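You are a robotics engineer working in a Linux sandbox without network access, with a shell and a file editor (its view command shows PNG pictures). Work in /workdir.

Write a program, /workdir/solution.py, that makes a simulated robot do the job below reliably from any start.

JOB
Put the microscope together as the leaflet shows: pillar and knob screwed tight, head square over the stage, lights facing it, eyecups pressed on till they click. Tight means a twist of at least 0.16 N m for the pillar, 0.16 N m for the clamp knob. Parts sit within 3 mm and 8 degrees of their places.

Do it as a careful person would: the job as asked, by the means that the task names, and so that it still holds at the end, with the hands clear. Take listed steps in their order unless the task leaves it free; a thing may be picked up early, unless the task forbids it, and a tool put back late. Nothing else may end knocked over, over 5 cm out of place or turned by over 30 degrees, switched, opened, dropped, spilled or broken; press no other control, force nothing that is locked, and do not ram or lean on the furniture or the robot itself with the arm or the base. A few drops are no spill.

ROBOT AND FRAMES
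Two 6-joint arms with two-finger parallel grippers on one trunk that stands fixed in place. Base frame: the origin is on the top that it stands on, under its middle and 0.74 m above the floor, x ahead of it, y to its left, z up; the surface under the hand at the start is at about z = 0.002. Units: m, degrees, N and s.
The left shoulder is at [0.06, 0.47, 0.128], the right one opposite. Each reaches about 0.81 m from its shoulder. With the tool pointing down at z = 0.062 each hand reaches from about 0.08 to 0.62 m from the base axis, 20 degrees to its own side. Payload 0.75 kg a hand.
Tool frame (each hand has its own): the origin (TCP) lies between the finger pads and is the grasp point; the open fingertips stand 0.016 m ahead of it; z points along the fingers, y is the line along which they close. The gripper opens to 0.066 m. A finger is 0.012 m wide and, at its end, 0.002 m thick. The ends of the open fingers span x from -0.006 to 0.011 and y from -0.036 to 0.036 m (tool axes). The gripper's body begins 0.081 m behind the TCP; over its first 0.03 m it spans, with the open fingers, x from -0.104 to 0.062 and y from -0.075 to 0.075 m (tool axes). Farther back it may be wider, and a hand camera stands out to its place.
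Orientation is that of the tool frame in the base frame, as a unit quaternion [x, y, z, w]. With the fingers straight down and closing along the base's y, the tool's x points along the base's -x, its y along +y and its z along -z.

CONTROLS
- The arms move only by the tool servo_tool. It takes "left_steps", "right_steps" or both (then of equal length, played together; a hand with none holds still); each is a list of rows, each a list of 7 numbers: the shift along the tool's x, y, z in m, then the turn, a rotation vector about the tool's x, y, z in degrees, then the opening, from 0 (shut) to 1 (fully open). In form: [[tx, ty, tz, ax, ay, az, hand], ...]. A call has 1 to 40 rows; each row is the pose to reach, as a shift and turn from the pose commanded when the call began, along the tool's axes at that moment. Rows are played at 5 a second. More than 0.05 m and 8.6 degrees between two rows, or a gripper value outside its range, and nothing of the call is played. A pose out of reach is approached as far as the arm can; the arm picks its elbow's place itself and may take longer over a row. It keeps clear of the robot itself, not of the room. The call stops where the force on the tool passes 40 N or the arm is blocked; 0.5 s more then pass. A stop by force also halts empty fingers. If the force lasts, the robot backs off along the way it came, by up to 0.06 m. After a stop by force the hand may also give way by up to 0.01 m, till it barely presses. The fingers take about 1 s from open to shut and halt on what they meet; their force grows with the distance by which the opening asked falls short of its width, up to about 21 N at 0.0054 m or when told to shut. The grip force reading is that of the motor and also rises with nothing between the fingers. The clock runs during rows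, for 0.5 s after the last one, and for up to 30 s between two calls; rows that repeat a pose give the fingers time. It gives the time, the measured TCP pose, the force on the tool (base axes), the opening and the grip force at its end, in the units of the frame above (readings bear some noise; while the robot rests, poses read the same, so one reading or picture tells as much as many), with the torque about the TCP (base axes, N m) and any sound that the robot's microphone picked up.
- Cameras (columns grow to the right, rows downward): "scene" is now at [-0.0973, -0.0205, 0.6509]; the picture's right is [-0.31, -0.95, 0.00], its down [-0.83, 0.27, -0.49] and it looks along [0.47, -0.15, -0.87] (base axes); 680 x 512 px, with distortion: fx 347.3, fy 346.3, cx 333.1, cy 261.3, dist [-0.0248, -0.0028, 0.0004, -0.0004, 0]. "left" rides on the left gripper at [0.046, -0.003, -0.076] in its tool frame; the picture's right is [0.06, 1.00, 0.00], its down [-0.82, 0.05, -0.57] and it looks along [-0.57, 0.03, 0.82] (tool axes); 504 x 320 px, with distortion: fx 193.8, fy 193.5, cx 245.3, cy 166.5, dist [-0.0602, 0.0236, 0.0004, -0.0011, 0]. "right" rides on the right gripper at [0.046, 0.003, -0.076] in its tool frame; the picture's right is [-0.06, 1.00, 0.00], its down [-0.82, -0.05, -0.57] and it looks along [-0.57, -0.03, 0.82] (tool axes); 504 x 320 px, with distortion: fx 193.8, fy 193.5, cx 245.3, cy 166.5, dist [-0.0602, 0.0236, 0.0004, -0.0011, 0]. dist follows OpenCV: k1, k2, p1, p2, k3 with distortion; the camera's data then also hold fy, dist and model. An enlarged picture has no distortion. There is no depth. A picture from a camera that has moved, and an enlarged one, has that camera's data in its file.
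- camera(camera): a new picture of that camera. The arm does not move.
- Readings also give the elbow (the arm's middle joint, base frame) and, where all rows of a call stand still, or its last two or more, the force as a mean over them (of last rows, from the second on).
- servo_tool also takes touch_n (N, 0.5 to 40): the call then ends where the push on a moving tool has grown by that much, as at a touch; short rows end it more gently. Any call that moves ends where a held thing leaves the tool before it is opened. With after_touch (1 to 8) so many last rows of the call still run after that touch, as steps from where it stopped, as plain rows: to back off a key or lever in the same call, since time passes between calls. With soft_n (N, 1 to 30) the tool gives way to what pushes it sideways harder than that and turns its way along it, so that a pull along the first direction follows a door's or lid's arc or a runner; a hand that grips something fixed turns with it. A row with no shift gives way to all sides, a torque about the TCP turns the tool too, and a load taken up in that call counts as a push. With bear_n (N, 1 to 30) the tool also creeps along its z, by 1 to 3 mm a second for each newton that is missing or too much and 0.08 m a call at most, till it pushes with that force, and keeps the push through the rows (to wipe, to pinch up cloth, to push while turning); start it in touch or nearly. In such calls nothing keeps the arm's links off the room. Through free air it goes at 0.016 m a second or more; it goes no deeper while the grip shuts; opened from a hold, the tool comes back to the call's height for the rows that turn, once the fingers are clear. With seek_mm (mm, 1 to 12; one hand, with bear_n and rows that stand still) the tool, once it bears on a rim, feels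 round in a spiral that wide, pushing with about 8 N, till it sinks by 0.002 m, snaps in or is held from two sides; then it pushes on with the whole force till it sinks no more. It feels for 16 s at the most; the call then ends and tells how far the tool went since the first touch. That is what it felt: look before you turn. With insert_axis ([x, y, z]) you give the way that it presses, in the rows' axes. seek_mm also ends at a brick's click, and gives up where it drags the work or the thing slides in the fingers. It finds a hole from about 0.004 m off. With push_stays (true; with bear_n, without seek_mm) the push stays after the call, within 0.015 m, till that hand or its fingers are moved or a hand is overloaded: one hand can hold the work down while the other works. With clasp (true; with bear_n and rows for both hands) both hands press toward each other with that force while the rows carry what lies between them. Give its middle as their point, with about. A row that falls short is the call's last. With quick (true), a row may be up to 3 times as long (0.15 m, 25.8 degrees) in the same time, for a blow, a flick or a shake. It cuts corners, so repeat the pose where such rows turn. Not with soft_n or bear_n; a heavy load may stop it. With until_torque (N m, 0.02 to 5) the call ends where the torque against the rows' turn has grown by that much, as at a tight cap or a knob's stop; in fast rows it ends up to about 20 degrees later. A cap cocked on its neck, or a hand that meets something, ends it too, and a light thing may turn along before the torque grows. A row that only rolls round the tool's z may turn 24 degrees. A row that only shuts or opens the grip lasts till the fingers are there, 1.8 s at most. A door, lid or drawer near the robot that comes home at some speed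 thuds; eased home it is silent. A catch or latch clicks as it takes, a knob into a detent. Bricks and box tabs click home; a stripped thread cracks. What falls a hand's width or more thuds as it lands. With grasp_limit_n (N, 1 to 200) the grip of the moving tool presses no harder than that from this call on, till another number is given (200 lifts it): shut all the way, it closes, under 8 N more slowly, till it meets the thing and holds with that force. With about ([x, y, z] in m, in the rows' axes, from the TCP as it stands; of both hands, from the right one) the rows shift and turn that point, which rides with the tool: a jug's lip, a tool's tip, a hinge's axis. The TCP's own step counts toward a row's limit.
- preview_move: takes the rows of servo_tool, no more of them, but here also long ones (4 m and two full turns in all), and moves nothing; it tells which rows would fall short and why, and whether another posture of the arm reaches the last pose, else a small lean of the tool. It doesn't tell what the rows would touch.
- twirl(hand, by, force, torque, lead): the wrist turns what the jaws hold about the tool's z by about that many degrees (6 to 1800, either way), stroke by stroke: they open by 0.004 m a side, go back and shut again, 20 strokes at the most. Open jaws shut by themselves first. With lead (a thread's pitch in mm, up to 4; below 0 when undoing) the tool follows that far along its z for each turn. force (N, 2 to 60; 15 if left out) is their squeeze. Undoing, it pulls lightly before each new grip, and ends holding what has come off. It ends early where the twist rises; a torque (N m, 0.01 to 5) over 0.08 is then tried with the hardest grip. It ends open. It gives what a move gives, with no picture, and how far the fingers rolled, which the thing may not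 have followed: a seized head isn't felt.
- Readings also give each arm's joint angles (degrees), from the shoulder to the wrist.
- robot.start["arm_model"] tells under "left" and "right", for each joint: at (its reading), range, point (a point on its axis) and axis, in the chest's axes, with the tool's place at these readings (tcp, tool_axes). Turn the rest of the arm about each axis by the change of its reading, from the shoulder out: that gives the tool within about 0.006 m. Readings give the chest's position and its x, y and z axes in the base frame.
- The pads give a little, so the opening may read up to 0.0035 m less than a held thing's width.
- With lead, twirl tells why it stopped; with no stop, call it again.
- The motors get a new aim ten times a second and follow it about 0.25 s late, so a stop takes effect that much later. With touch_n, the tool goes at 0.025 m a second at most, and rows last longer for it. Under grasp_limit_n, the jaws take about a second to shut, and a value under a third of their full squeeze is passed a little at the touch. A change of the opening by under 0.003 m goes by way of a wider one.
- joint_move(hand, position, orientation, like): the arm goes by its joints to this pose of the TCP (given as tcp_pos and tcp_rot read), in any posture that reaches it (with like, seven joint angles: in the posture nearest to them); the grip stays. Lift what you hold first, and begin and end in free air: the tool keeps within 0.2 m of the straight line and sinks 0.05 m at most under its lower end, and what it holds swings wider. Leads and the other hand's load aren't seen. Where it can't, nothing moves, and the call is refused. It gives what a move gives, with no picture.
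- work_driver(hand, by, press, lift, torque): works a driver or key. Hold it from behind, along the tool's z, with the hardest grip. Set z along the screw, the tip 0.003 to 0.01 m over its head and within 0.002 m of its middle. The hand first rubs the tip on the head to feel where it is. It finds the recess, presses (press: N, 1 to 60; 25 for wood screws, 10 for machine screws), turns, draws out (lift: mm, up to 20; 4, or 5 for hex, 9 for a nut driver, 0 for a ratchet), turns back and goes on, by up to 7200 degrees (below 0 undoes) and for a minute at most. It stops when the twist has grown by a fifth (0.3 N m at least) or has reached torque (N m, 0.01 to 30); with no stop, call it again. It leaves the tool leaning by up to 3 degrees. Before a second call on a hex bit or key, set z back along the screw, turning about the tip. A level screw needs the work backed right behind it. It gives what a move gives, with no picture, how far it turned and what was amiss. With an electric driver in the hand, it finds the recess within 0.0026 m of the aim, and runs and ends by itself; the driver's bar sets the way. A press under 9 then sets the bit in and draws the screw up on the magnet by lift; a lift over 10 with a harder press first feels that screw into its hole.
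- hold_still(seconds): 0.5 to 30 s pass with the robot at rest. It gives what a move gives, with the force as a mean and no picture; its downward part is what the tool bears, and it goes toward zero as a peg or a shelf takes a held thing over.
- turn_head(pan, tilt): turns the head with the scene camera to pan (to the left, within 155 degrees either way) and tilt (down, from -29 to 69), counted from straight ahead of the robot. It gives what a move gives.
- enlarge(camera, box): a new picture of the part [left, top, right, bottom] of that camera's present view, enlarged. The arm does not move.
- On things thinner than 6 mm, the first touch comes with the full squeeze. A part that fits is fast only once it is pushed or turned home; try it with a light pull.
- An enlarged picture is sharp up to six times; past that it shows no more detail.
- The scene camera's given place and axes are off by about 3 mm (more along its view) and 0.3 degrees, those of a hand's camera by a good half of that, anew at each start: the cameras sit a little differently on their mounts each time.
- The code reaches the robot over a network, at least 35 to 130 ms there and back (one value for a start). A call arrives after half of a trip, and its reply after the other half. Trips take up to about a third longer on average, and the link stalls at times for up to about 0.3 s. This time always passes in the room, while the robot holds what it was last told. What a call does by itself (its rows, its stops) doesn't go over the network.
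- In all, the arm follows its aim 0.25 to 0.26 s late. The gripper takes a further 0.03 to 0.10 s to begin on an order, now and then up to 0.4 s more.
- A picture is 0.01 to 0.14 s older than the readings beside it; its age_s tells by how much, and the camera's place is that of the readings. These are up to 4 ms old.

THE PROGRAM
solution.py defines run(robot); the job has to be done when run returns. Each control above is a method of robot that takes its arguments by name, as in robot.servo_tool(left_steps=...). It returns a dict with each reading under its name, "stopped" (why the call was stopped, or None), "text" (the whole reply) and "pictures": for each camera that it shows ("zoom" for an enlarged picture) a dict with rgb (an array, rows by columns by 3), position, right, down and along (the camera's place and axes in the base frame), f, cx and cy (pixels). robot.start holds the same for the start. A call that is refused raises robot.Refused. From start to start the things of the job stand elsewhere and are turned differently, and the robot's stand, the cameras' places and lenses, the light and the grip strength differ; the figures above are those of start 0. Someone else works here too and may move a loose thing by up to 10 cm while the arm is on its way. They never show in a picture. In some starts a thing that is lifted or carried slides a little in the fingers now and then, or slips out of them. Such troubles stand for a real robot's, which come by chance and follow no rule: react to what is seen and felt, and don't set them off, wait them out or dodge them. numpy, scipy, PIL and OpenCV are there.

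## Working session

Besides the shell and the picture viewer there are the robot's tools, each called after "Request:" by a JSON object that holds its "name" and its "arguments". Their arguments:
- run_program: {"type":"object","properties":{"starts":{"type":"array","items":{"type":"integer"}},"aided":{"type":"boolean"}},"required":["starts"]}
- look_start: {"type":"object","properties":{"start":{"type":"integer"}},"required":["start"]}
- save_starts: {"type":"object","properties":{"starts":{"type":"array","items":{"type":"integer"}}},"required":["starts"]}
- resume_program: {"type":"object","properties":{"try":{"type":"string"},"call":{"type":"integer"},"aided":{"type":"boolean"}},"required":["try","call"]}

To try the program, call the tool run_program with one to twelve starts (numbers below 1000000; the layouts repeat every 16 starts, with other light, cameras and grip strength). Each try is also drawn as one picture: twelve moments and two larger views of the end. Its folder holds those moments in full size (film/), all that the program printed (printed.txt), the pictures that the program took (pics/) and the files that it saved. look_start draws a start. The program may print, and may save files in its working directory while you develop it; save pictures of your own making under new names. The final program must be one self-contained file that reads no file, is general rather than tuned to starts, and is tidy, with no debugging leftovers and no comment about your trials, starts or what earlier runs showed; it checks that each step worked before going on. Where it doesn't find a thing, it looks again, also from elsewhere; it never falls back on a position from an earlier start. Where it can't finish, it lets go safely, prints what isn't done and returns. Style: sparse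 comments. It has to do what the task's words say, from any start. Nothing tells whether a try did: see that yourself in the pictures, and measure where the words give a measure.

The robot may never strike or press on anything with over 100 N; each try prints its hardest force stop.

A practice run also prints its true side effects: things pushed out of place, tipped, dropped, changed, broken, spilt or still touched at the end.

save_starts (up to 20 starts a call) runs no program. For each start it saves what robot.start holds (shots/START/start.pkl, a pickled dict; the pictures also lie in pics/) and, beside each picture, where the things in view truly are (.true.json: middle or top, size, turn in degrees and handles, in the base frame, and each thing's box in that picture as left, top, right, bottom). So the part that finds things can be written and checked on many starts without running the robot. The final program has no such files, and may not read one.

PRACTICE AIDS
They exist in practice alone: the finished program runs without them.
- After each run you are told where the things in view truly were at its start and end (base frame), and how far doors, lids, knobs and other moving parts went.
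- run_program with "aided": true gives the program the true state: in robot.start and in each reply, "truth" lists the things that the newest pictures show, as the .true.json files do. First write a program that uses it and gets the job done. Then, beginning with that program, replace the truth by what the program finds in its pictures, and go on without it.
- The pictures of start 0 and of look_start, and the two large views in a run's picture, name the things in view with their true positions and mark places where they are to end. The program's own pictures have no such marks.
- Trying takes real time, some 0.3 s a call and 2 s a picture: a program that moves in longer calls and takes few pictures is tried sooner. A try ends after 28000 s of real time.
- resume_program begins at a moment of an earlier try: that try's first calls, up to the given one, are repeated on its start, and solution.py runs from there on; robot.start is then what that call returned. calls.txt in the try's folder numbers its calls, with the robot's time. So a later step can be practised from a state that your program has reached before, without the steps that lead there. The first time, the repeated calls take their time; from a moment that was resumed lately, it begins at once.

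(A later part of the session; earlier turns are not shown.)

```bash
cd /workdir && cat src/k_job.py
```

```text
# ---------------------------------------------------------------- the job

TURNS = {'pillar': 3, 'knob': 6}
TWIST = {'pillar': 0.27, 'knob': 0.22}  # N m at which the tightening ends
WRIST = 160
MOST_SETBACKS, MOST_SHUFFLES, MOST_MOVES = 14, 10, 60


def place(x, y, z, yaw=0):
    return pose(rot(EZ, yaw), vec(x, y, z) * MM)


class Seat:
    """Where a part belongs on its host, and the heights over that at which it enters and at which it rests unforced."""

    def __init__(self, kind, below, local, entry, rest=0.0):
        self.kind, self.below, self.local, self.entry, self.rest = kind, below, local, entry * MM, rest * MM
        self.part, self.locked, self.turned = None, False, 0.0

    @property
    def fast(self):
        return self.part is not None and (self.locked or not self.rest)

    @property
    def T(self):
        return (self.below.part or self.below).T @ self.local

    @property
    def ideal(self):
        """The seat's pose when all that is below it stands square."""
        return self.below.ideal @ self.local if self.below else self.part.T

    def miss(self, part, ideal=False):
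        """How far the part is off this seat: its shift, and its tilt and turn in degrees."""
        d = inv(self.ideal if ideal else self.T) @ part.T
        turn = 0 if self.kind in ROUND else wrap(2 * heading(d[:3, 0])) / 2 if self.kind == 'head' else heading(d[:3, 0])
        return d[:3, 3], angle(d[:3, 2], EZ), turn

    def holds(self, part):
        offset, tilt, turn = self.miss(part)
        offset[2] -= np.clip(offset[2], -2.5 * MM, self.rest)
        offset[0] *= 0.2 if self.kind == 'bracket' else 1
        return norm(offset) < 2.6 * MM and tilt < 6 and abs(turn) < (20 if self.kind == 'light' else 7)

    def askew(self, mm):
        offset, _, turn = self.miss(self.part, ideal=True)
        return abs(offset[0]) > mm * MM or abs(turn) > 2 * mm


def seats_on(base):
    """The leaflet's steps, each a list of seats."""
    ground = Seat('base', None, None, 0)
    ground.part = base
    bracket = Seat('bracket', ground, place(0, STAGE, 115.3), 53)
    head = Seat('head', bracket, place(0, 0, -11.5), 42.3)
    eyepieces = [Seat('eyepiece', head, place(x, 0, 84.2), 18.8) for x in (-TUBE, TUBE)]
    return [[Seat('plate', ground, place(0, STAGE, 18.7), 2.5)],
            [Seat('light', ground, place(x, STAGE, 19.8, yaw), 9) for x, yaw in ((SOCKET, 180), (-SOCKET, 0))],
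            [Seat('pillar', ground, place(0, STUD, 20.7), 10, 4.5)],
            [bracket], [Seat('knob', ground, place(0, STUD, 160), 9, 8)], [head], eyepieces,
            [Seat('eyecup', seat, place(0, 0, 32.8), 6.4, 3) for seat in eyepieces]]


class Job(Handler):
    def __init__(self, robot):
        super().__init__(robot)
        self.steps = seats_on(self.base)
        self.seats = [seat for step in self.steps for seat in step]
        self.head = next(seat for seat in self.seats if seat.kind == 'head')
        self.intent, self.latest, self.squarings, self.shuffles = None, None, 0, 0

    def guesses(self):
        seats = [s for s in self.seats if not s.part and s.below.part in self.parts]
        return super().guesses() + [(s.kind, s.T, 0.15) for s in seats]

    def take_stock(self):
        """Notes which seats are filled."""
        for seat in self.seats:
            if seat.part and (seat.part.parent is None or not seat.below.part):
                seat.part.attach(None)
                seat.part = None
            if not seat.part and seat.below.part in self.parts:
                for part in self.loose():
                    if part.kind == seat.kind and seat.holds(part) and not seat.part:
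                        part.attach(seat.below.part)
                        seat.part = part

    def regrip(self, arm, T, newtons):
        """Lets go of a screwed part, winds the wrist back, and takes hold again at this tool pose."""
        arm.grip(arm.grasp.width + 0.011)
        arm.roll(-WRIST)
        arm.settle(pose(tool_axes(-EZ, arm.T[:3, 1]), T[:3, 3]), 1.3)
        arm.grip(0, newtons)

    def stroke(self, arm, seat, to, stride=23):
        """Turns the part along its thread; tells whether it met resistance."""
        before = arm.q[5]
        stopped = arm.roll(to, stride, until_torque=0.1)
        seat.turned += arm.q[5] - before
        arm.drags += [] if stopped else [arm.torque[2]]
        return stopped

    def catches(self, arm, seat):
        """Starts the thread, and tries it with a light pull."""
        self.stroke(arm, seat, WRIST, 12)
        T = arm.T
        arm.glide(raised(T, 0.004), 0.003, touching=True)
        caught = arm.T[2, 3] < T[2, 3] + 2.2 * MM
        arm.relax()
        return caught

    def tighten(self, arm, seat):
        """Turns on in small steps till the twist at rest stays high."""
        twists, start = [0, 0], arm.q[5]
        while arm.q[5] < start + 100 or np.mean(twists[-2:]) > 0.08:
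            twists.append(arm.twist(4 if np.mean(twists[-2:]) < 0.05 else 1.5 if twists[-1] < 0.35 else 0))
            stalled = len(twists) > 14 and np.mean(twists[-12:]) > 0.2
            if stalled or np.mean(twists[-3:]) > TWIST[seat.kind] and min(twists[-3:]) > 0.17:
                return True
            if len(twists) > 70:
                break
        seat.turned += arm.q[5] - start
        return False

    def screw(self, arm, seat):
        """Runs the part down its thread, stroke by stroke, and tightens it."""
        whole, stopped = 360 * TURNS[seat.kind], False
        grip = seat.T @ shift(0, 0, arm.grasp.tool[2, 3])
        for _ in range(TURNS[seat.kind] + 7):
            left = whole - seat.turned
            near = stopped or -40 < left < 50
            self.regrip(arm, raised(grip, max(left, 0) / whole * seat.rest), 200 if near else 8)
            if near and self.tighten(arm, seat):
                arm.grip(arm.grasp.opening)
                return True
            stopped = not near and self.stroke(arm, seat, min(WRIST, arm.q[5] + left - 35) if left > 0 else WRIST, 23 if left > 0 else 8)
        return False

    def click(self, arm):
        for newtons in (8, 12, 16):
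            if not arm.clicked:
                arm.press(newtons)
        return arm.clicked

    def square(self, arm, seat):
        """Swings the head and the bracket square over the stage, by the seated part in the hand."""
        part, head = arm.held, self.head
        arm.relax()
        for _ in range(3):
            self.look(arm, {part: held_doubt(arm, 0.2)} | stack_doubts(seat.below.part), np.vstack([corners(part), corners(head.part)]))
            if not head.askew(0.8):
                break
            offset, _, turn = head.miss(head.part, ideal=True)
            arm.settle(shift(-offset[0] * head.ideal[:3, 0]) @ turned(arm.T, EZ, -turn, head.part.T[:3, 3]), 0.7, part.local[:3, 3])

    def insert(self, arm, seat, goal):
        """Puts the held part into its seat, or on its thread."""
        part, host, screwed = arm.held, seat.below.part, seat.kind in SCREWED
        local = inv(host.T) @ goal
        if screwed:
            local = local @ pose(rot(EZ, arm.near(goal @ inv(part.local))[5] + WRIST - 10))
        height = lambda: seat.miss(part)[0][2]
        enough = seat.rest + max(2.5 * MM, (seat.entry - seat.rest) / 2)
        for attempt in range(3):
            self.hover(arm, host, local, seat.entry + 0.008)
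            if screwed and angle(part.local[:3, 2], -EZ) > 4.5 + len(self.shunned):
                raise Trouble(f'the {seat.kind} sits crooked in the fingers')
            arm.clicked, seat.locked, seat.turned = False, False, 0.0
            self.lower(arm, host, local, seat.entry, seat.rest, 3 if screwed else 5)
            if height() > (enough if attempt else np.inf) or seat.rest + 0.005 < height() < enough:
                arm.press(6, seek_mm=6)
            if height() < enough and (self.catches(arm, seat) if screwed else not seat.rest or self.click(arm)):
                return
            arm.relax()
            self.lift(arm, seat.entry + 0.012 - height())
        raise Trouble(f'the {seat.kind} does not go in')

    def fasten(self, arm, seat):
        """Screws, presses or swings the part home if it needs that, lets go, and looks whether it sits right."""
        part, seat.part = arm.held, arm.held
        if not seat.fast:
            seat.locked = self.screw(arm, seat) if seat.kind in SCREWED else self.click(arm)
        if seat is self.head or seat.kind == 'eyecup' and self.squarings:
            self.square(arm, seat)
        self.let_go(arm, seat.below.part)
        hanging, height = part.local, seat.miss(part)[0][2]
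        subjects = {part: doubt(0.4, 0.4) if seat.locked else doubt(2, 3)} | stack_doubts(seat.below.part)
        part.local = seat.local if seat.locked else raised(hanging, -np.clip(height - seat.rest, 0, None))
        try:
            self.look(arm, subjects, corners(part))
        except Lost:
            part.local = part.local if seat.locked else hanging
            self.look(arm, subjects, corners(part))
        if not seat.locked and not seat.holds(part):
            part.attach(None)
            raise Trouble(f'the {seat.kind} does not sit right')
        if not seat.fast:
            raise Trouble(f'the {seat.kind} is not fast yet')

    def refasten(self, seat):
        site = Site(self.room(seat.part), seat.part, twins(seat.kind, seat.part.T))
        move = best_move(site, Anywhere(), self.holds(seat.part)[1])
        if not move.arm:
            raise Trouble(f'the {seat.kind} cannot be taken')
        self.pick(seat.part, move)
        move.arm.clicked = False
        self.fasten(move.arm, seat)

    def size_up(self, part):
        if part not in self.inspected and (part.kind == 'light' or abs(part.T[2, 2]) < 0.9):
            self.inspect(part)

    def choose(self, seats):
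        """The next move toward filling one of these empty seats: a part, its move, and whether that leads to a seat."""
        kind, goals = seats[0].kind, [T for seat in seats for T in twins(seat.kind, seat.T)]
        perches = [T @ pose(rot(EZ, a)) for T in goals for a in (90, 180, 270) if kind == 'light']
        parts = sorted((p for p in self.loose() if p.kind == kind), key=lambda p: (p is not self.latest, len(self.resting_on(p))))
        for other in self.resting_on(parts[0]):
            self.size_up(other)
            move = self.aside(other)
            if move.arm:
                return other, move, False
        for part in parts:
            self.size_up(part)
            cost, move, direct = self.plan(part, goals, perches)
            if move.arm:
                return part, move, direct
        crowd = sorted((p for p in self.loose() if norm(p.middle - goals[0][:3, 3]) < 0.2 and p.kind != kind), key=lambda p: -p.middle[2])
        for cramped in (False, True):
            for part in parts:
                first = crowd if part is self.latest and not cramped else [part]
                for other in itertools.chain(first, self.in_the_way(part, cramped)):
                    move = self.aside(other, cramped)
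                    if move.arm:
                        return other, move, False
        raise Trouble(f'the {kind} cannot be taken')

    def next_move(self):
        """What to do next, as a method and its argument; None when all is done."""
        self.take_stock()
        for arm in self.arms.values():
            if arm.held:
                return self.put_aside, arm
        if self.base in self.missing:
            return self.search, 'base'
        for seats in self.steps:
            for seat in seats:
                if seat.part and not seat.fast:
                    return self.refasten, seat
            if not all(seat.part for seat in seats):
                return self.fill, [seat for seat in seats if not seat.part]
        if self.head.askew(1.6 + 0.2 * self.squarings) and self.squarings < 4:
            self.squarings += 1
            return self.refasten, self.steps[-1][self.squarings % 2]
        return None

    def fill(self, seats):
        """Makes one move toward filling one of these seats."""
        if not any(p.kind == seats[0].kind for p in self.loose()):
            return self.search(seats[0].kind)
        part, move, direct = self.choose(seats)
        self.latest, arm, self.shuffles = part, move.arm, 0 if direct else self.shuffles + 1
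        if self.shuffles > MOST_SHUFFLES:
            raise Trouble(f'no way was found to bring the {seats[0].kind} to its place')
        self.pick(part, move)
        self.lift(arm, max([0.03] + [s.entry + 0.012 for s in seats if norm(s.miss(part)[0]) < s.entry + 0.01 and s.kind == part.kind]))
        seat = min(seats, key=lambda s: norm(s.T[:3, 3] - move.end[:3, 3]))
        if norm(seat.T[:3, 3] - move.end[:3, 3]) > 0.005:
            return self.set_down(arm, move.end)
        self.insert(arm, seat, raised(move.end, -2 * MM))
        if direct:
            return self.fasten(arm, seat)
        self.let_go(arm)
        self.look(arm, {part: doubt(2, 3)}, corners(part))

    def withdraw(self, arm):
        """Gets the hand clear after a setback, leaving a seated part where it is."""
        arm.read(self.robot.hold_still(seconds=0.5))
        part = arm.held
        seat = next((s for s in self.seats if part and s.part is part), None)
        if seat:
            self.let_go(arm, seat.below.part)
        elif part and arm.width > arm.grasp.width * 0.5 and arm.opening == 0:
            arm.relax()
            self.lift(arm, 0.065)
        elif arm.grasp and arm.T[2, 3] < 0.28:
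            if part:
                arm.held = None
                self.forget(part)
            arm.relax()
            arm.grip(max(arm.opening, arm.grasp.opening))
            self.back_off(arm)

    def recover(self, trouble):
        if self.intent is not None:
            self.shunned.append(self.intent)
        self.intent = None
        for arm in self.arms.values():
            self.withdraw(arm)
        lost = getattr(trouble, 'part', None)
        kept = [self.base] + [seat.part for seat in self.seats if seat.locked] + [arm.held for arm in self.arms.values()]
        if lost in self.parts and lost not in kept + [p.parent for p in self.parts]:
            self.forget(lost)
        self.review()

    def assemble(self):
        setbacks, trouble, checked = 0, None, False
        for _ in range(MOST_MOVES):
            try:
                if trouble:
                    self.recover(trouble)
                trouble = None
                move = self.next_move()
                if move:
                    checked = False
                    move[0](move[1])
                elif checked:
                    return
                else:
                    self.review()
                    checked = True
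            except (Trouble, self.robot.Refused) as error:
                print(f'Setback: {error}.')
                setbacks, trouble = setbacks + 1, error
                if setbacks > MOST_SETBACKS:
                    return

    def leave(self):
        """Empties the hands and takes them away."""
        for arm in self.arms.values():
            for action in self.withdraw, self.put_aside, self.park:
                try:
                    if arm.held or action == self.park:
                        action(arm)
                except (Trouble, self.robot.Refused) as error:
                    print(f'While leaving: {error}.')


def run(robot):
    job = Job(robot)
    try:
        job.survey()
        job.assemble()
        job.leave()
    except (Trouble, robot.Refused) as error:
        print(f'Could not begin: {error}.')
    undone = [seat.kind for seat in job.seats if not seat.fast]
    print('Not fitted: ' + ', '.join(undone) + '.' if undone else 'The microscope is put together.')
```

```bash
cd /workdir && cat src/a_geom.py src/b_kin.py src/d_parts.py src/g_arm.py
```

```text
import itertools
from copy import copy
from functools import cached_property

import cv2
import numpy as np
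from scipy.spatial import cKDTree
from scipy.spatial.transform import Rotation

MM = 0.001
EX, EY, EZ = np.eye(3)


def vec(*a):
    return np.array(a, float)


def unit(v):
    return v / (np.linalg.norm(v, axis=-1, keepdims=True) + 1e-12)


def norm(v):
    return float(np.linalg.norm(v))


def rot(axis, degrees=None):
    v = np.asarray(axis, float)
    return cv2.Rodrigues(v if degrees is None else unit(v) * np.radians(degrees))[0]


def rotvec(R):
    return Rotation.from_matrix(R[:3, :3]).as_rotvec()


def pose(R=None, p=None):
    T = np.eye(4)
    if R is not None:
        T[:3, :3] = R[:3, :3]
    if p is not None:
        T[:3, 3] = p
    return T


def shift(*p):
    return pose(p=np.ravel(p))


def inv(T):
    return pose(T[:3, :3].T, -T[:3, :3].T @ T[:3, 3])


def apply(T, points):
    return points @ T[:3, :3].T + T[:3, 3]


def gap(A, B):
    """Shift and turn (rotation vector) that take pose A to pose B, in the base's axes."""
    return np.r_[B[:3, 3] - A[:3, 3], rotvec(B[:3, :3] @ A[:3, :3].T)]


def moved(T, d):
    return pose(rot(d[3:]) @ T[:3, :3], T[:3, 3] + d[:3])


def turned(T, axis, degrees, about=None):
    about = T[:3, 3] if about is None else about
    R = rot(axis, degrees)
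    return pose(R, about - R @ about) @ T


def angle(a, b):
    return float(np.degrees(np.arccos(np.clip(unit(a) @ unit(b), -1, 1))))


def swing(a, b):
    """The least rotation that takes direction a to direction b."""
    axis = np.cross(a, b)
    if norm(axis) < 1e-9:
        axis = np.cross(a, EX if abs(unit(a)[0]) < 0.9 else EY)
    return rot(axis, angle(a, b))


def heading(v):
    return float(np.degrees(np.arctan2(v[1], v[0])))


def level(degrees):
    return vec(np.cos(np.radians(degrees)), np.sin(np.radians(degrees)), 0)


def wrap(degrees):
    return (degrees + 180) % 360 - 180


def tool_axes(along, closing):
    z = unit(along)
    y = unit(closing - z * (closing @ z))
    return np.column_stack([np.cross(y, z), y, z])


SHOULDER = {'left': vec(0.06, 0.47, 0.128), 'right': vec(0.06, -0.47, 0.128)}
UPPER_ARM, FOREARM, HAND = vec(0.06, 0, 0.3), 0.3, 0.2
LIMITS = np.array([[-175, 175], [-104, 70], [2, 178], [-175, 175], [-105, 126], [-175, 175]], float)
MIRROR = {'left': vec(-1, 1, 1, -1, 1, -1), 'right': np.ones(6)}
FLANGE = np.column_stack([-EZ, EY, EX])


def chain(side, q):
    """The tool's pose, and each joint's place and axis, at joint angles q."""
    R0 = rot(EZ, q[0])
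    R2 = R0 @ rot(EY, q[1] + q[2] - 90)
    R4 = R2 @ rot(EX, q[3]) @ rot(EY, q[4])
    shoulder = SHOULDER[side]
    elbow = shoulder + R0 @ rot(EY, q[1]) @ UPPER_ARM
    wrist = elbow + FOREARM * R2[:, 0]
    tool = pose(R4 @ rot(EX, q[5]) @ FLANGE, wrist + HAND * R4[:, 0])
    places = np.array([shoulder, shoulder, elbow, wrist, wrist, wrist])
    return tool, places, np.array([EZ, R0[:, 1], R0[:, 1], R2[:, 0], R4[:, 1], R4[:, 0]])


def jacobian(side, q):
    T, places, axes = chain(side, q)
    return np.radians(np.vstack([np.cross(axes, T[:3, 3] - places).T, axes.T]))


def joints_for(side, R, p):
    """Joint angles for tool poses (elbow up, wrist bent down); NaN where they are too far."""
    x, y, z = np.moveaxis(p - HAND * R[..., 2] - SHOULDER[side], -1, 0)
    upper, d, lean = norm(UPPER_ARM), np.sqrt(x * x + y * y + z * z), np.arctan2(UPPER_ARM[0], UPPER_ARM[2])
    d = np.where((d > 0.1) & (d < upper + FOREARM - 0.002), d, np.nan)
    q0 = np.arctan2(y, x)
    q1 = np.arctan2(np.hypot(x, y), z) - np.arccos((upper ** 2 + d ** 2 - FOREARM ** 2) / (2 * upper * d)) - lean
    q2 = np.arccos((d ** 2 - upper ** 2 - FOREARM ** 2) / (2 * upper * FOREARM)) + lean
    along = np.stack([np.cos(q0) * np.sin(q1 + q2), np.sin(q0) * np.sin(q1 + q2), np.cos(q1 + q2)], -1)
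    across = np.stack([-np.sin(q0), np.cos(q0), 0 * q0], -1)
    M = np.stack([along, across, np.cross(along, across)], -2) @ R @ FLANGE.T
    return np.degrees(np.stack([q0, q1, q2, np.arctan2(M[..., 1, 0], -M[..., 2, 0]), np.arccos(np.clip(M[..., 0, 0], -1, 1)),
                                np.arctan2(M[..., 0, 1], M[..., 0, 2])], -1))


# ---------------------------------------------------------------- the parts (sizes in mm)

STAGE, STUD, SOCKET, TUBE = -35.1, 61.9, 54.1, 31.0
NECK = [(0, 0, 36.8), (0, 0, 54.2), (3.9, 0, 62.3), (10, 0, 64.6)]


def socket(x, y, foot, top, colour):
    walls = [piece([(r, z)], colour, shift(x, y, 0), (half - r,) * 2, 12)[0]
             for r, half, z in ((5.5, 9.9, foot), (5.5, 9.9, top), (0.8, 6.7, top), (0.1, 5.2, top - 1.5), (0.1, 5.2, foot))]
    return np.concatenate(walls), [colour] * 4


MESHES = {
    'base': Mesh(
        piece([(0, 0), (21.6, 0), (21.6, 17), (0, 17)], WHITE, half=(48.4, 71.4), sides=16),
        piece([(36, 17), (36, 21), (32, 21), (30.5, 19.5), (30.5, 18.5), (0, 18.5)], [WHITE] * 4 + [BLACK], shift(0, STAGE, 0)),
        piece([(20.2, 17), (20.2, 20), (4.6, 20), (4.6, 30), (0, 30)], [WHITE, WHITE, STEEL, STEEL], shift(0, STUD, 0), sides=24),
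        *[socket(x, STAGE, 17, 28.4, BLACK) for x in (-SOCKET, SOCKET)]),
    'plate': Mesh(piece([(0, 0), (29.8, 0), (29.8, 8), (0, 8)], BLUE, sides=48)),
    'light': Mesh(
        block((-4.75, -4.75, 0), (4.75, 4.75, 10), STEEL),
        piece([(0, 10), (7.8, 10), (7.8, 33.9), (5, 36.8), (0, 36.8)], BLACK, sides=24),
        *[rod(a, b, 2.8, STEEL) for a, b in zip(NECK, NECK[1:])],
        piece([(0, 0), (4.4, 0), (6.9, 4.1), (6.9, 14.8), (5, 14.8), (0, 14.8)], [BLACK] * 4 + [STEEL],
              pose(rot(EY, 128), (9.2, 0, 64.8)), sides=24)),
    'pillar': Mesh(piece([(0, 0), (15, 0), (15, 95), (10, 95), (10, 138), (3.6, 138), (3.6, 148), (0, 148)], STEEL)),
    'bracket': Mesh(
        piece([(10.2, 0), (17, 0), (17, 44.5), (10.2, 44.5), (10.2, 0)], WHITE, shift(0, STUD - STAGE, 0)),
        piece([(25.3, 13.5), (31, 13.5), (31, 30), (25.3, 30), (25.3, 13.5)], WHITE),
        block((-15.8, 28.4, 1), (15.8, 82.5, 43.4), WHITE),
        *[rod((s * 15.9, 47.3, 23.6), (s * 28.5, 47.3, 23.6), 13.8, BLACK, 24) for s in (-1, 1)]),
    'knob': Mesh(piece([(0, 0), (9.9, 0), (9.9, 12.1), (16.6, 12.1), (16.6, 21.2), (14.9, 23), (0, 23)], BLACK)),
    'head': Mesh(
        piece([(0, 0), (24.3, 0), (24.3, 10.5), (24.3, 15), (24.3, 42.3)], [BLACK, BLACK, WOOD, BLACK]),
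        piece([(0, 42.3), (16, 42.3), (16, 74.6), (11, 79.7), (0, 79.7)], WHITE, half=(32, 11.5), sides=16),
        *[piece([(14.9, 79.7), (14.9, 103), (12.6, 103), (11.6, 101), (11.6, 81), (0, 81)], BLACK, shift(x, 0, 0))
          for x in (-TUBE, TUBE)]),
    'eyepiece': Mesh(piece([(0, 0), (11.35, 0), (11.35, 18.8), (14.7, 18.8), (14.7, 32.8), (12.9, 32.8), (12.9, 37.3),
                            (11.8, 39.2), (8, 39.2), (0, 39.2)], [STEEL] * 2 + [BLACK] * 6 + [BLUE])),
    'eyecup': Mesh(piece([(13.8, 0), (16.5, 0), (16.5, 5), (19, 18.8), (15.5, 18.8), (13.8, 5), (13.8, 0)],
                         [GREY, BLACK, BLACK, GREY, GREY, GREY])),
    'rack': Mesh(
        piece([(0, 0), (3, 0), (3, 10), (0, 10)], WOOD, half=(25, 82), sides=8),
        *[socket(0, y, 10, 22, WOOD) for y in (-55, 7)], rod((0, 62, 10), (0, 62, 22), 5, WOOD)),
}
COUNT = {'base': 1, 'head': 1, 'bracket': 1, 'rack': 1, 'pillar': 1, 'plate': 1, 'eyepiece': 2, 'eyecup': 2, 'knob': 1, 'light': 2}
ROUND = ('plate', 'pillar', 'knob', 'eyepiece', 'eyecup')

# The directions in a part that can point up when it rests: the usual ones, and those after a fall.
USUAL = {kind: [EZ] for kind in COUNT} | {
    'pillar': [EZ, vec(1, 0, 0)],
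    'light': [vec(-0.96, 0, 0.28)] + [vec(x, s * y, z) for x, y, z in ((-0.07, 1, 0.02), (-0.7, 0.7, 0.1), (0.6, 0.8, 0)) for s in (-1, 1)]}
FALLEN = {
    'eyepiece': [vec(1, 0, -0.17), vec(1, 0, 0), -EZ], 'eyecup': [vec(1, 0, -0.13), -EZ], 'knob': [vec(1, 0, -0.5), EX, -EZ],
    'head': [EY, -EY, -EZ], 'bracket': [-EZ, vec(1, 0.15, 0), vec(-1, 0.15, 0)]}

FINGER = [(-81, -25, 22, 5.7, 21.5), (-61, -25, 23, 5.7, 21.5), (-54, -26, 29, 5, 21), (-47, -24, 27, 4.4, 19),
          (-41, -22, 20.5, 3.8, 17), (16.3, -2.5, 7.7, 0, 2.6)]
FINGERS = [Mesh(loft(FINGER, ROBOT)), Mesh(loft([(z, x0, x1, -y1, -y0) for z, x0, x1, y0, y1 in FINGER], ROBOT))]
PALM = Mesh(block((-32, -75, -111), (32, 75, -81), ROBOT), block((30, -16, -111), (62, 16, -64), ROBOT),
            block((-104, -30, -155), (-30, 30, -88), ROBOT), block((-45, -45, -240), (45, 45, -111), ROBOT))
LINK = Mesh(rod((0, 0, -50), (0, 0, 350), 60, ROBOT))


def resting(kind, up, yaw=0.0, at=(0, 0), floor=0.001):
    """The pose of a part that lies on the floor with its middle over a point."""
    mesh, R = MESHES[kind], rot(EZ, yaw) @ swing(up, EZ)
    return pose(R, np.r_[at[:2] - (R @ mesh.middle)[:2], floor - (mesh.points @ R[2]).min()])


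# ---------------------------------------------------------------- the arms

WIDEST = 0.066
PLAY = vec(0.32, 0.46, 0.53, 0.21, 0.11, 0.33)  # degrees by which friction keeps each joint behind its aim
STIFFNESS = 2000  # N for each m by which the aim lies too deep
SAG = vec(0, -0.65, -0.55, 0.1, 0, 0)


class Trouble(Exception):
    pass


def fell_short(reply):
    return 'out of reach' in reply['text']


def zoom_box(view, points, border):
    at = view.project(points)
    low, high = np.maximum(at.min(0) - border, 0), np.minimum(at.max(0) + border, view.size)
    return [int(v) for v in np.r_[low, high]] if np.all(high - low > 12) else None


class Eye(Body):
    """One of the robot's cameras, on the head or on an arm."""

    def __init__(self, robot, name, picture, hand=None):
        super().__init__(parent=hand)
        self.robot, self.name = robot, name
        self.T, self.white = camera_pose(picture), white_of(picture)
        self.lens = view_of(picture, self, self.white)

    def view(self, balance=False):
        picture = self.robot.camera(camera=self.name)['pictures'][self.name]
        if balance:
            self.white = white_of(picture)
        return view_of(picture, self, self.white)

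    def zoom(self, points, border=8):
        """A list with an enlarged view of the points, or with none if they are out of sight."""
        box = zoom_box(self.lens, points, border)
        return [view_of(self.robot.enlarge(camera=self.name, box=box)['pictures']['zoom'], self, self.white)] if box else []

    def tiles(self, box, across, down):
        us, vs = np.linspace(box[0], box[2], across + 1), np.linspace(box[1], box[3], down + 1)
        pairs = [np.array([[us[i], vs[j]], [us[i + 1], vs[j + 1]]]) for i in range(across) for j in range(down)]
        return [view for pair in pairs for view in self.zoom(self.lens.eye + self.lens.rays(pair), 3)]


class Arm:
    """An arm, with a running estimate of how its true joints and hand differ from their readings."""

    def __init__(self, robot, side):
        self.robot, self.side = robot, side
        self.hand = Body(PALM)
        self.fingers = [Body(mesh, parent=self.hand) for mesh in FINGERS]
        self.error = np.zeros(12)
        self.spread = np.diag(np.r_[1.2, 1.2, 1.5, 2.2, 2.5, 2.5, [3 * MM] * 3, [0.006] * 3] ** 2)
        self.q, self.held, self.grasp, self.opening = None, None, None, WIDEST
        self.calibrated, self.clicked, self.drags = False, False, []
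        self.read(robot.start)
        self.aim, self.play = self.q, PLAY
        self.eye = Eye(robot, side, robot.start['pictures'][side], self.hand)

    @property
    def T(self):
        return self.hand.T

    def true(self, q):
        return moved(chain(self.side, q + self.error[:6])[0], self.error[6:])

    def reach(self, poses, margin=1.0):
        """The readings at which the hand truly has these poses; NaN where it can't."""
        q = joints_for(self.side, rot(-self.error[9:]) @ poses[..., :3, :3], poses[..., :3, 3] - self.error[6:9]) - self.error[:6]
        good = np.all((q > LIMITS[:, 0] + margin) & (q < LIMITS[:, 1] - margin), -1) & (q[..., 4] > 8)
        return np.where(good[..., None], q, np.nan)

    def joints(self, T, margin=1.0):
        q = self.reach(T, margin)
        return None if np.isnan(q).any() else q

    def near(self, T):
        q = self.joints(T, -5)
        if q is None:
            raise Trouble(f'the {self.side} arm does not reach')
        return q

    def note(self, T, q):
        """Takes up a reading of the tool's pose, with joint angles that are near it."""
        weight = np.repeat([1 / (0.1 * MM), 1 / 0.001], 3)
        J = weight[:, None] * jacobian(self.side, q)
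        q = q + np.linalg.solve(J.T @ J + np.eye(6) / 0.3 ** 2, J.T @ (weight * gap(chain(self.side, q)[0], T)))
        if self.q is not None:
            travel = np.abs(q - self.q)
            self.spread += np.diag(np.r_[0.03 ** 2 * (travel + travel.mean()), np.repeat([0.1 * MM, 0.0002], 3) ** 2 * (travel.sum() + 10)])
        self.q, self.hand.T = q, self.true(q)

    def read(self, reply):
        value = lambda name: reply[f'{self.side}_{name}']
        self.note(pose(Rotation.from_quat(value('tcp_rot')).as_matrix(), value('tcp_pos')),
                  np.delete(value('joint angles'), 2) * MIRROR[self.side])
        self.width, self.force, self.torque = value('grip_width'), vec(*value('force')), vec(*value('torque'))
        for finger, sign in zip(self.fingers, (1, -1)):
            finger.local = shift(0, sign * self.width / 2, 0)
        return reply

    def slopes(self):
        return np.hstack([jacobian(self.side, self.q + self.error[:6]), np.eye(6)])

    def doubt(self):
        A = self.slopes()
        return np.linalg.inv(A @ self.spread @ A.T)

    def learn(self, covariance):
        """Takes up the hand's pose as the pictures have just shown it."""
        A, seen = self.slopes(), self.T
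        before = A @ self.spread @ A.T
        gain = self.spread @ A.T @ np.linalg.inv(before)
        self.error += gain @ gap(self.true(self.q), seen)
        self.error[6:] += gap(self.true(self.q), seen)
        self.spread += gain @ (covariance + np.linalg.inv(doubt(0.4, 0.12)) - before) @ gain.T

    def links(self):
        """Bodies that enclose the upper arm, the forearm and the hand."""
        places = chain(self.side, self.q)[1]
        return [Body(LINK, pose(swing(EZ, b - a), a)) for a, b in zip(places[1:3], places[2:4])] + [self.hand] + self.fingers

    def servo(self, rows, **options):
        reply = self.read(self.robot.servo_tool(**{self.side + '_steps': [[float(v) for v in row] for row in rows]}, **options))
        self.clicked |= any(f'heard: {sound}' in reply['text'] for sound in ('snap', 'click'))
        if 'commanded pose is now the measured' in reply['text']:
            self.aim = self.q - SAG
        elif fell_short(reply):
            self.aim = self.q
        return reply

    def stay(self, rows=1, **options):
        return self.servo([[0] * 6 + [self.opening / WIDEST]] * rows, **options)

    def grip(self, opening, newtons=200):
        self.opening = min(opening, WIDEST)
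        self.stay(2, grasp_limit_n=newtons)

    def press(self, newtons, rows=5, **options):
        """Pushes straight down."""
        now, lower = (chain(self.side, q)[0] for q in (self.q, self.near(raised(self.T, -0.01))))
        axis = now[:3, :3].T @ unit(lower[:3, 3] - now[:3, 3])
        reply = self.stay(rows, bear_n=newtons, insert_axis=[float(v) for v in axis], **options)
        sunk = self.near(raised(self.T, -newtons / STIFFNESS))
        if not reply['stopped']:
            self.aim = sunk + np.clip(8 * (sunk - self.q), -self.play, self.play)

    def relax(self):
        """Takes the aim back to where the arm stands, so that it presses on nothing."""
        step = inv(chain(self.side, self.aim + SAG)[0]) @ chain(self.side, self.q + SAG)[0]
        self.aim = self.q
        self.servo([np.r_[step[:3, 3], np.degrees(rotvec(step)), self.opening / WIDEST] * np.r_[[s] * 6, 1] for s in (0.5, 1)])

    def roll(self, to, stride=23, **options):
        """Turns the last joint to that angle; tells whether something stopped it."""
        steps = np.linspace(0, to - self.aim[5], int(abs(to - self.aim[5]) / stride) + 2)[1:]
        stopped = self.servo([[0, 0, 0, 0, 0, a, self.opening / WIDEST] for a in steps], **options)['stopped']
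        self.aim = np.r_[self.aim[:5], self.q[5]]
        return bool(stopped)

    def twist(self, degrees):
        """Turns a little further, and gives the twist on the held part, without the wrist's own drag."""
        self.servo([[0, 0, 0, 0, 0, degrees, self.opening / WIDEST]])
        self.aim = self.aim + np.r_[0, 0, 0, 0, 0, degrees]
        return self.torque[2] - np.clip(np.median(self.drags or [0.1]), 0.04, 0.2)

    def follow(self, path, touching=False):
        """Plays joint angles, a row each, aiming ahead of the joints' friction."""
        while len(path):
            part, path = path[:20], path[20:]
            start, before, rows, play = self.q, self.q, [], self.play
            lead = old_lead = np.clip(self.aim - self.q, -play, play)
            origin = inv(chain(self.side, self.aim + SAG)[0])
            for q in part:
                lead = np.clip(lead + 8 * (q - before), -play, play)
                step, before, self.aim = origin @ chain(self.side, q + lead + SAG)[0], q, q + lead
                rows.append(np.r_[step[:3, 3], np.degrees(rotvec(step)), self.opening / WIDEST])
            reply = self.servo(rows)
            if reply['stopped']:
                raise Trouble(f'the {self.side} arm was stopped: {reply["stopped"]}')
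            if fell_short(reply):
                if norm(gap(self.T, self.true(before))[:3]) > 0.008:
                    raise Trouble(f'the {self.side} arm falls short')
            elif not touching:
                if np.abs(before - start).max() < 2:
                    beyond = np.clip((self.q - before) * np.sign(lead), -0.2, 0.2) * (np.abs(lead - old_lead) > 1.5 * play)
                    self.play = np.clip(play - 0.2 * beyond, 0.4 * PLAY, 1.4 * PLAY)
                driven = (np.abs(self.q - start) > 0.25) & (np.abs(lead) == play)
                self.aim = self.q + np.where(driven, np.sign(lead) * self.play, np.clip(self.aim - self.q, -self.play, self.play))

    def paced(self, stations, stride):
        """Rows through the joint angles of the stations, with a gentle start and end."""
        fine = np.concatenate([np.linspace(a, b, int(np.abs(b - a).max() / 4) + 2) for a, b in zip(stations, stations[1:])])
        poses = [chain(self.side, q)[0] for q in fine]
        steps = np.array([gap(a, b) for a, b in zip(poses, poses[1:])])
        cost = np.maximum(np.linalg.norm(steps[:, :3], axis=1) / stride, np.degrees(np.linalg.norm(steps[:, 3:], axis=1)) / 6.5)
        way = np.r_[0, np.cumsum(cost + 1e-9)]
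        speeds = np.r_[0.5, np.ones(int(way[-1])), 0.5] if way[-1] > 0.2 else np.ones(1)
        marks = np.cumsum(speeds) / speeds.sum() * way[-1]
        return np.column_stack([np.interp(marks, way, column) for column in fine.T])

    def line(self, A, B, margin=1.0):
        """Joint angles along the straight line between two poses, or None."""
        d = gap(A, B)
        stations = [self.joints(moved(A, d * s), margin) for s in np.linspace(0, 1, int(norm(d[:3]) / 0.015) + 2)]
        if any(q is None for q in stations) or np.abs(np.diff(stations, axis=0)).max() > 45:
            return None
        return stations

    def glide(self, T, stride=0.015, touching=False):
        stations = self.line(self.T, T, -5)
        if stations is None:
            raise Trouble(f'the {self.side} arm has no straight way')
        self.follow(self.paced([self.q] + stations[1:], stride), touching)

    def settle(self, T, mm=0.8, point=np.zeros(3)):
        """Brings a point that rides on the hand to its place."""
        for tries in range(6):
            miss = apply(T, point) - apply(self.T, point)
            slack = mm * (1 + 0.1 * tries)
            if norm(miss * (1, 1, 0.6)) < slack * MM and np.degrees(norm(gap(self.T, T)[3:])) < max(slack, 0.8):
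                break
            self.glide(T)
```

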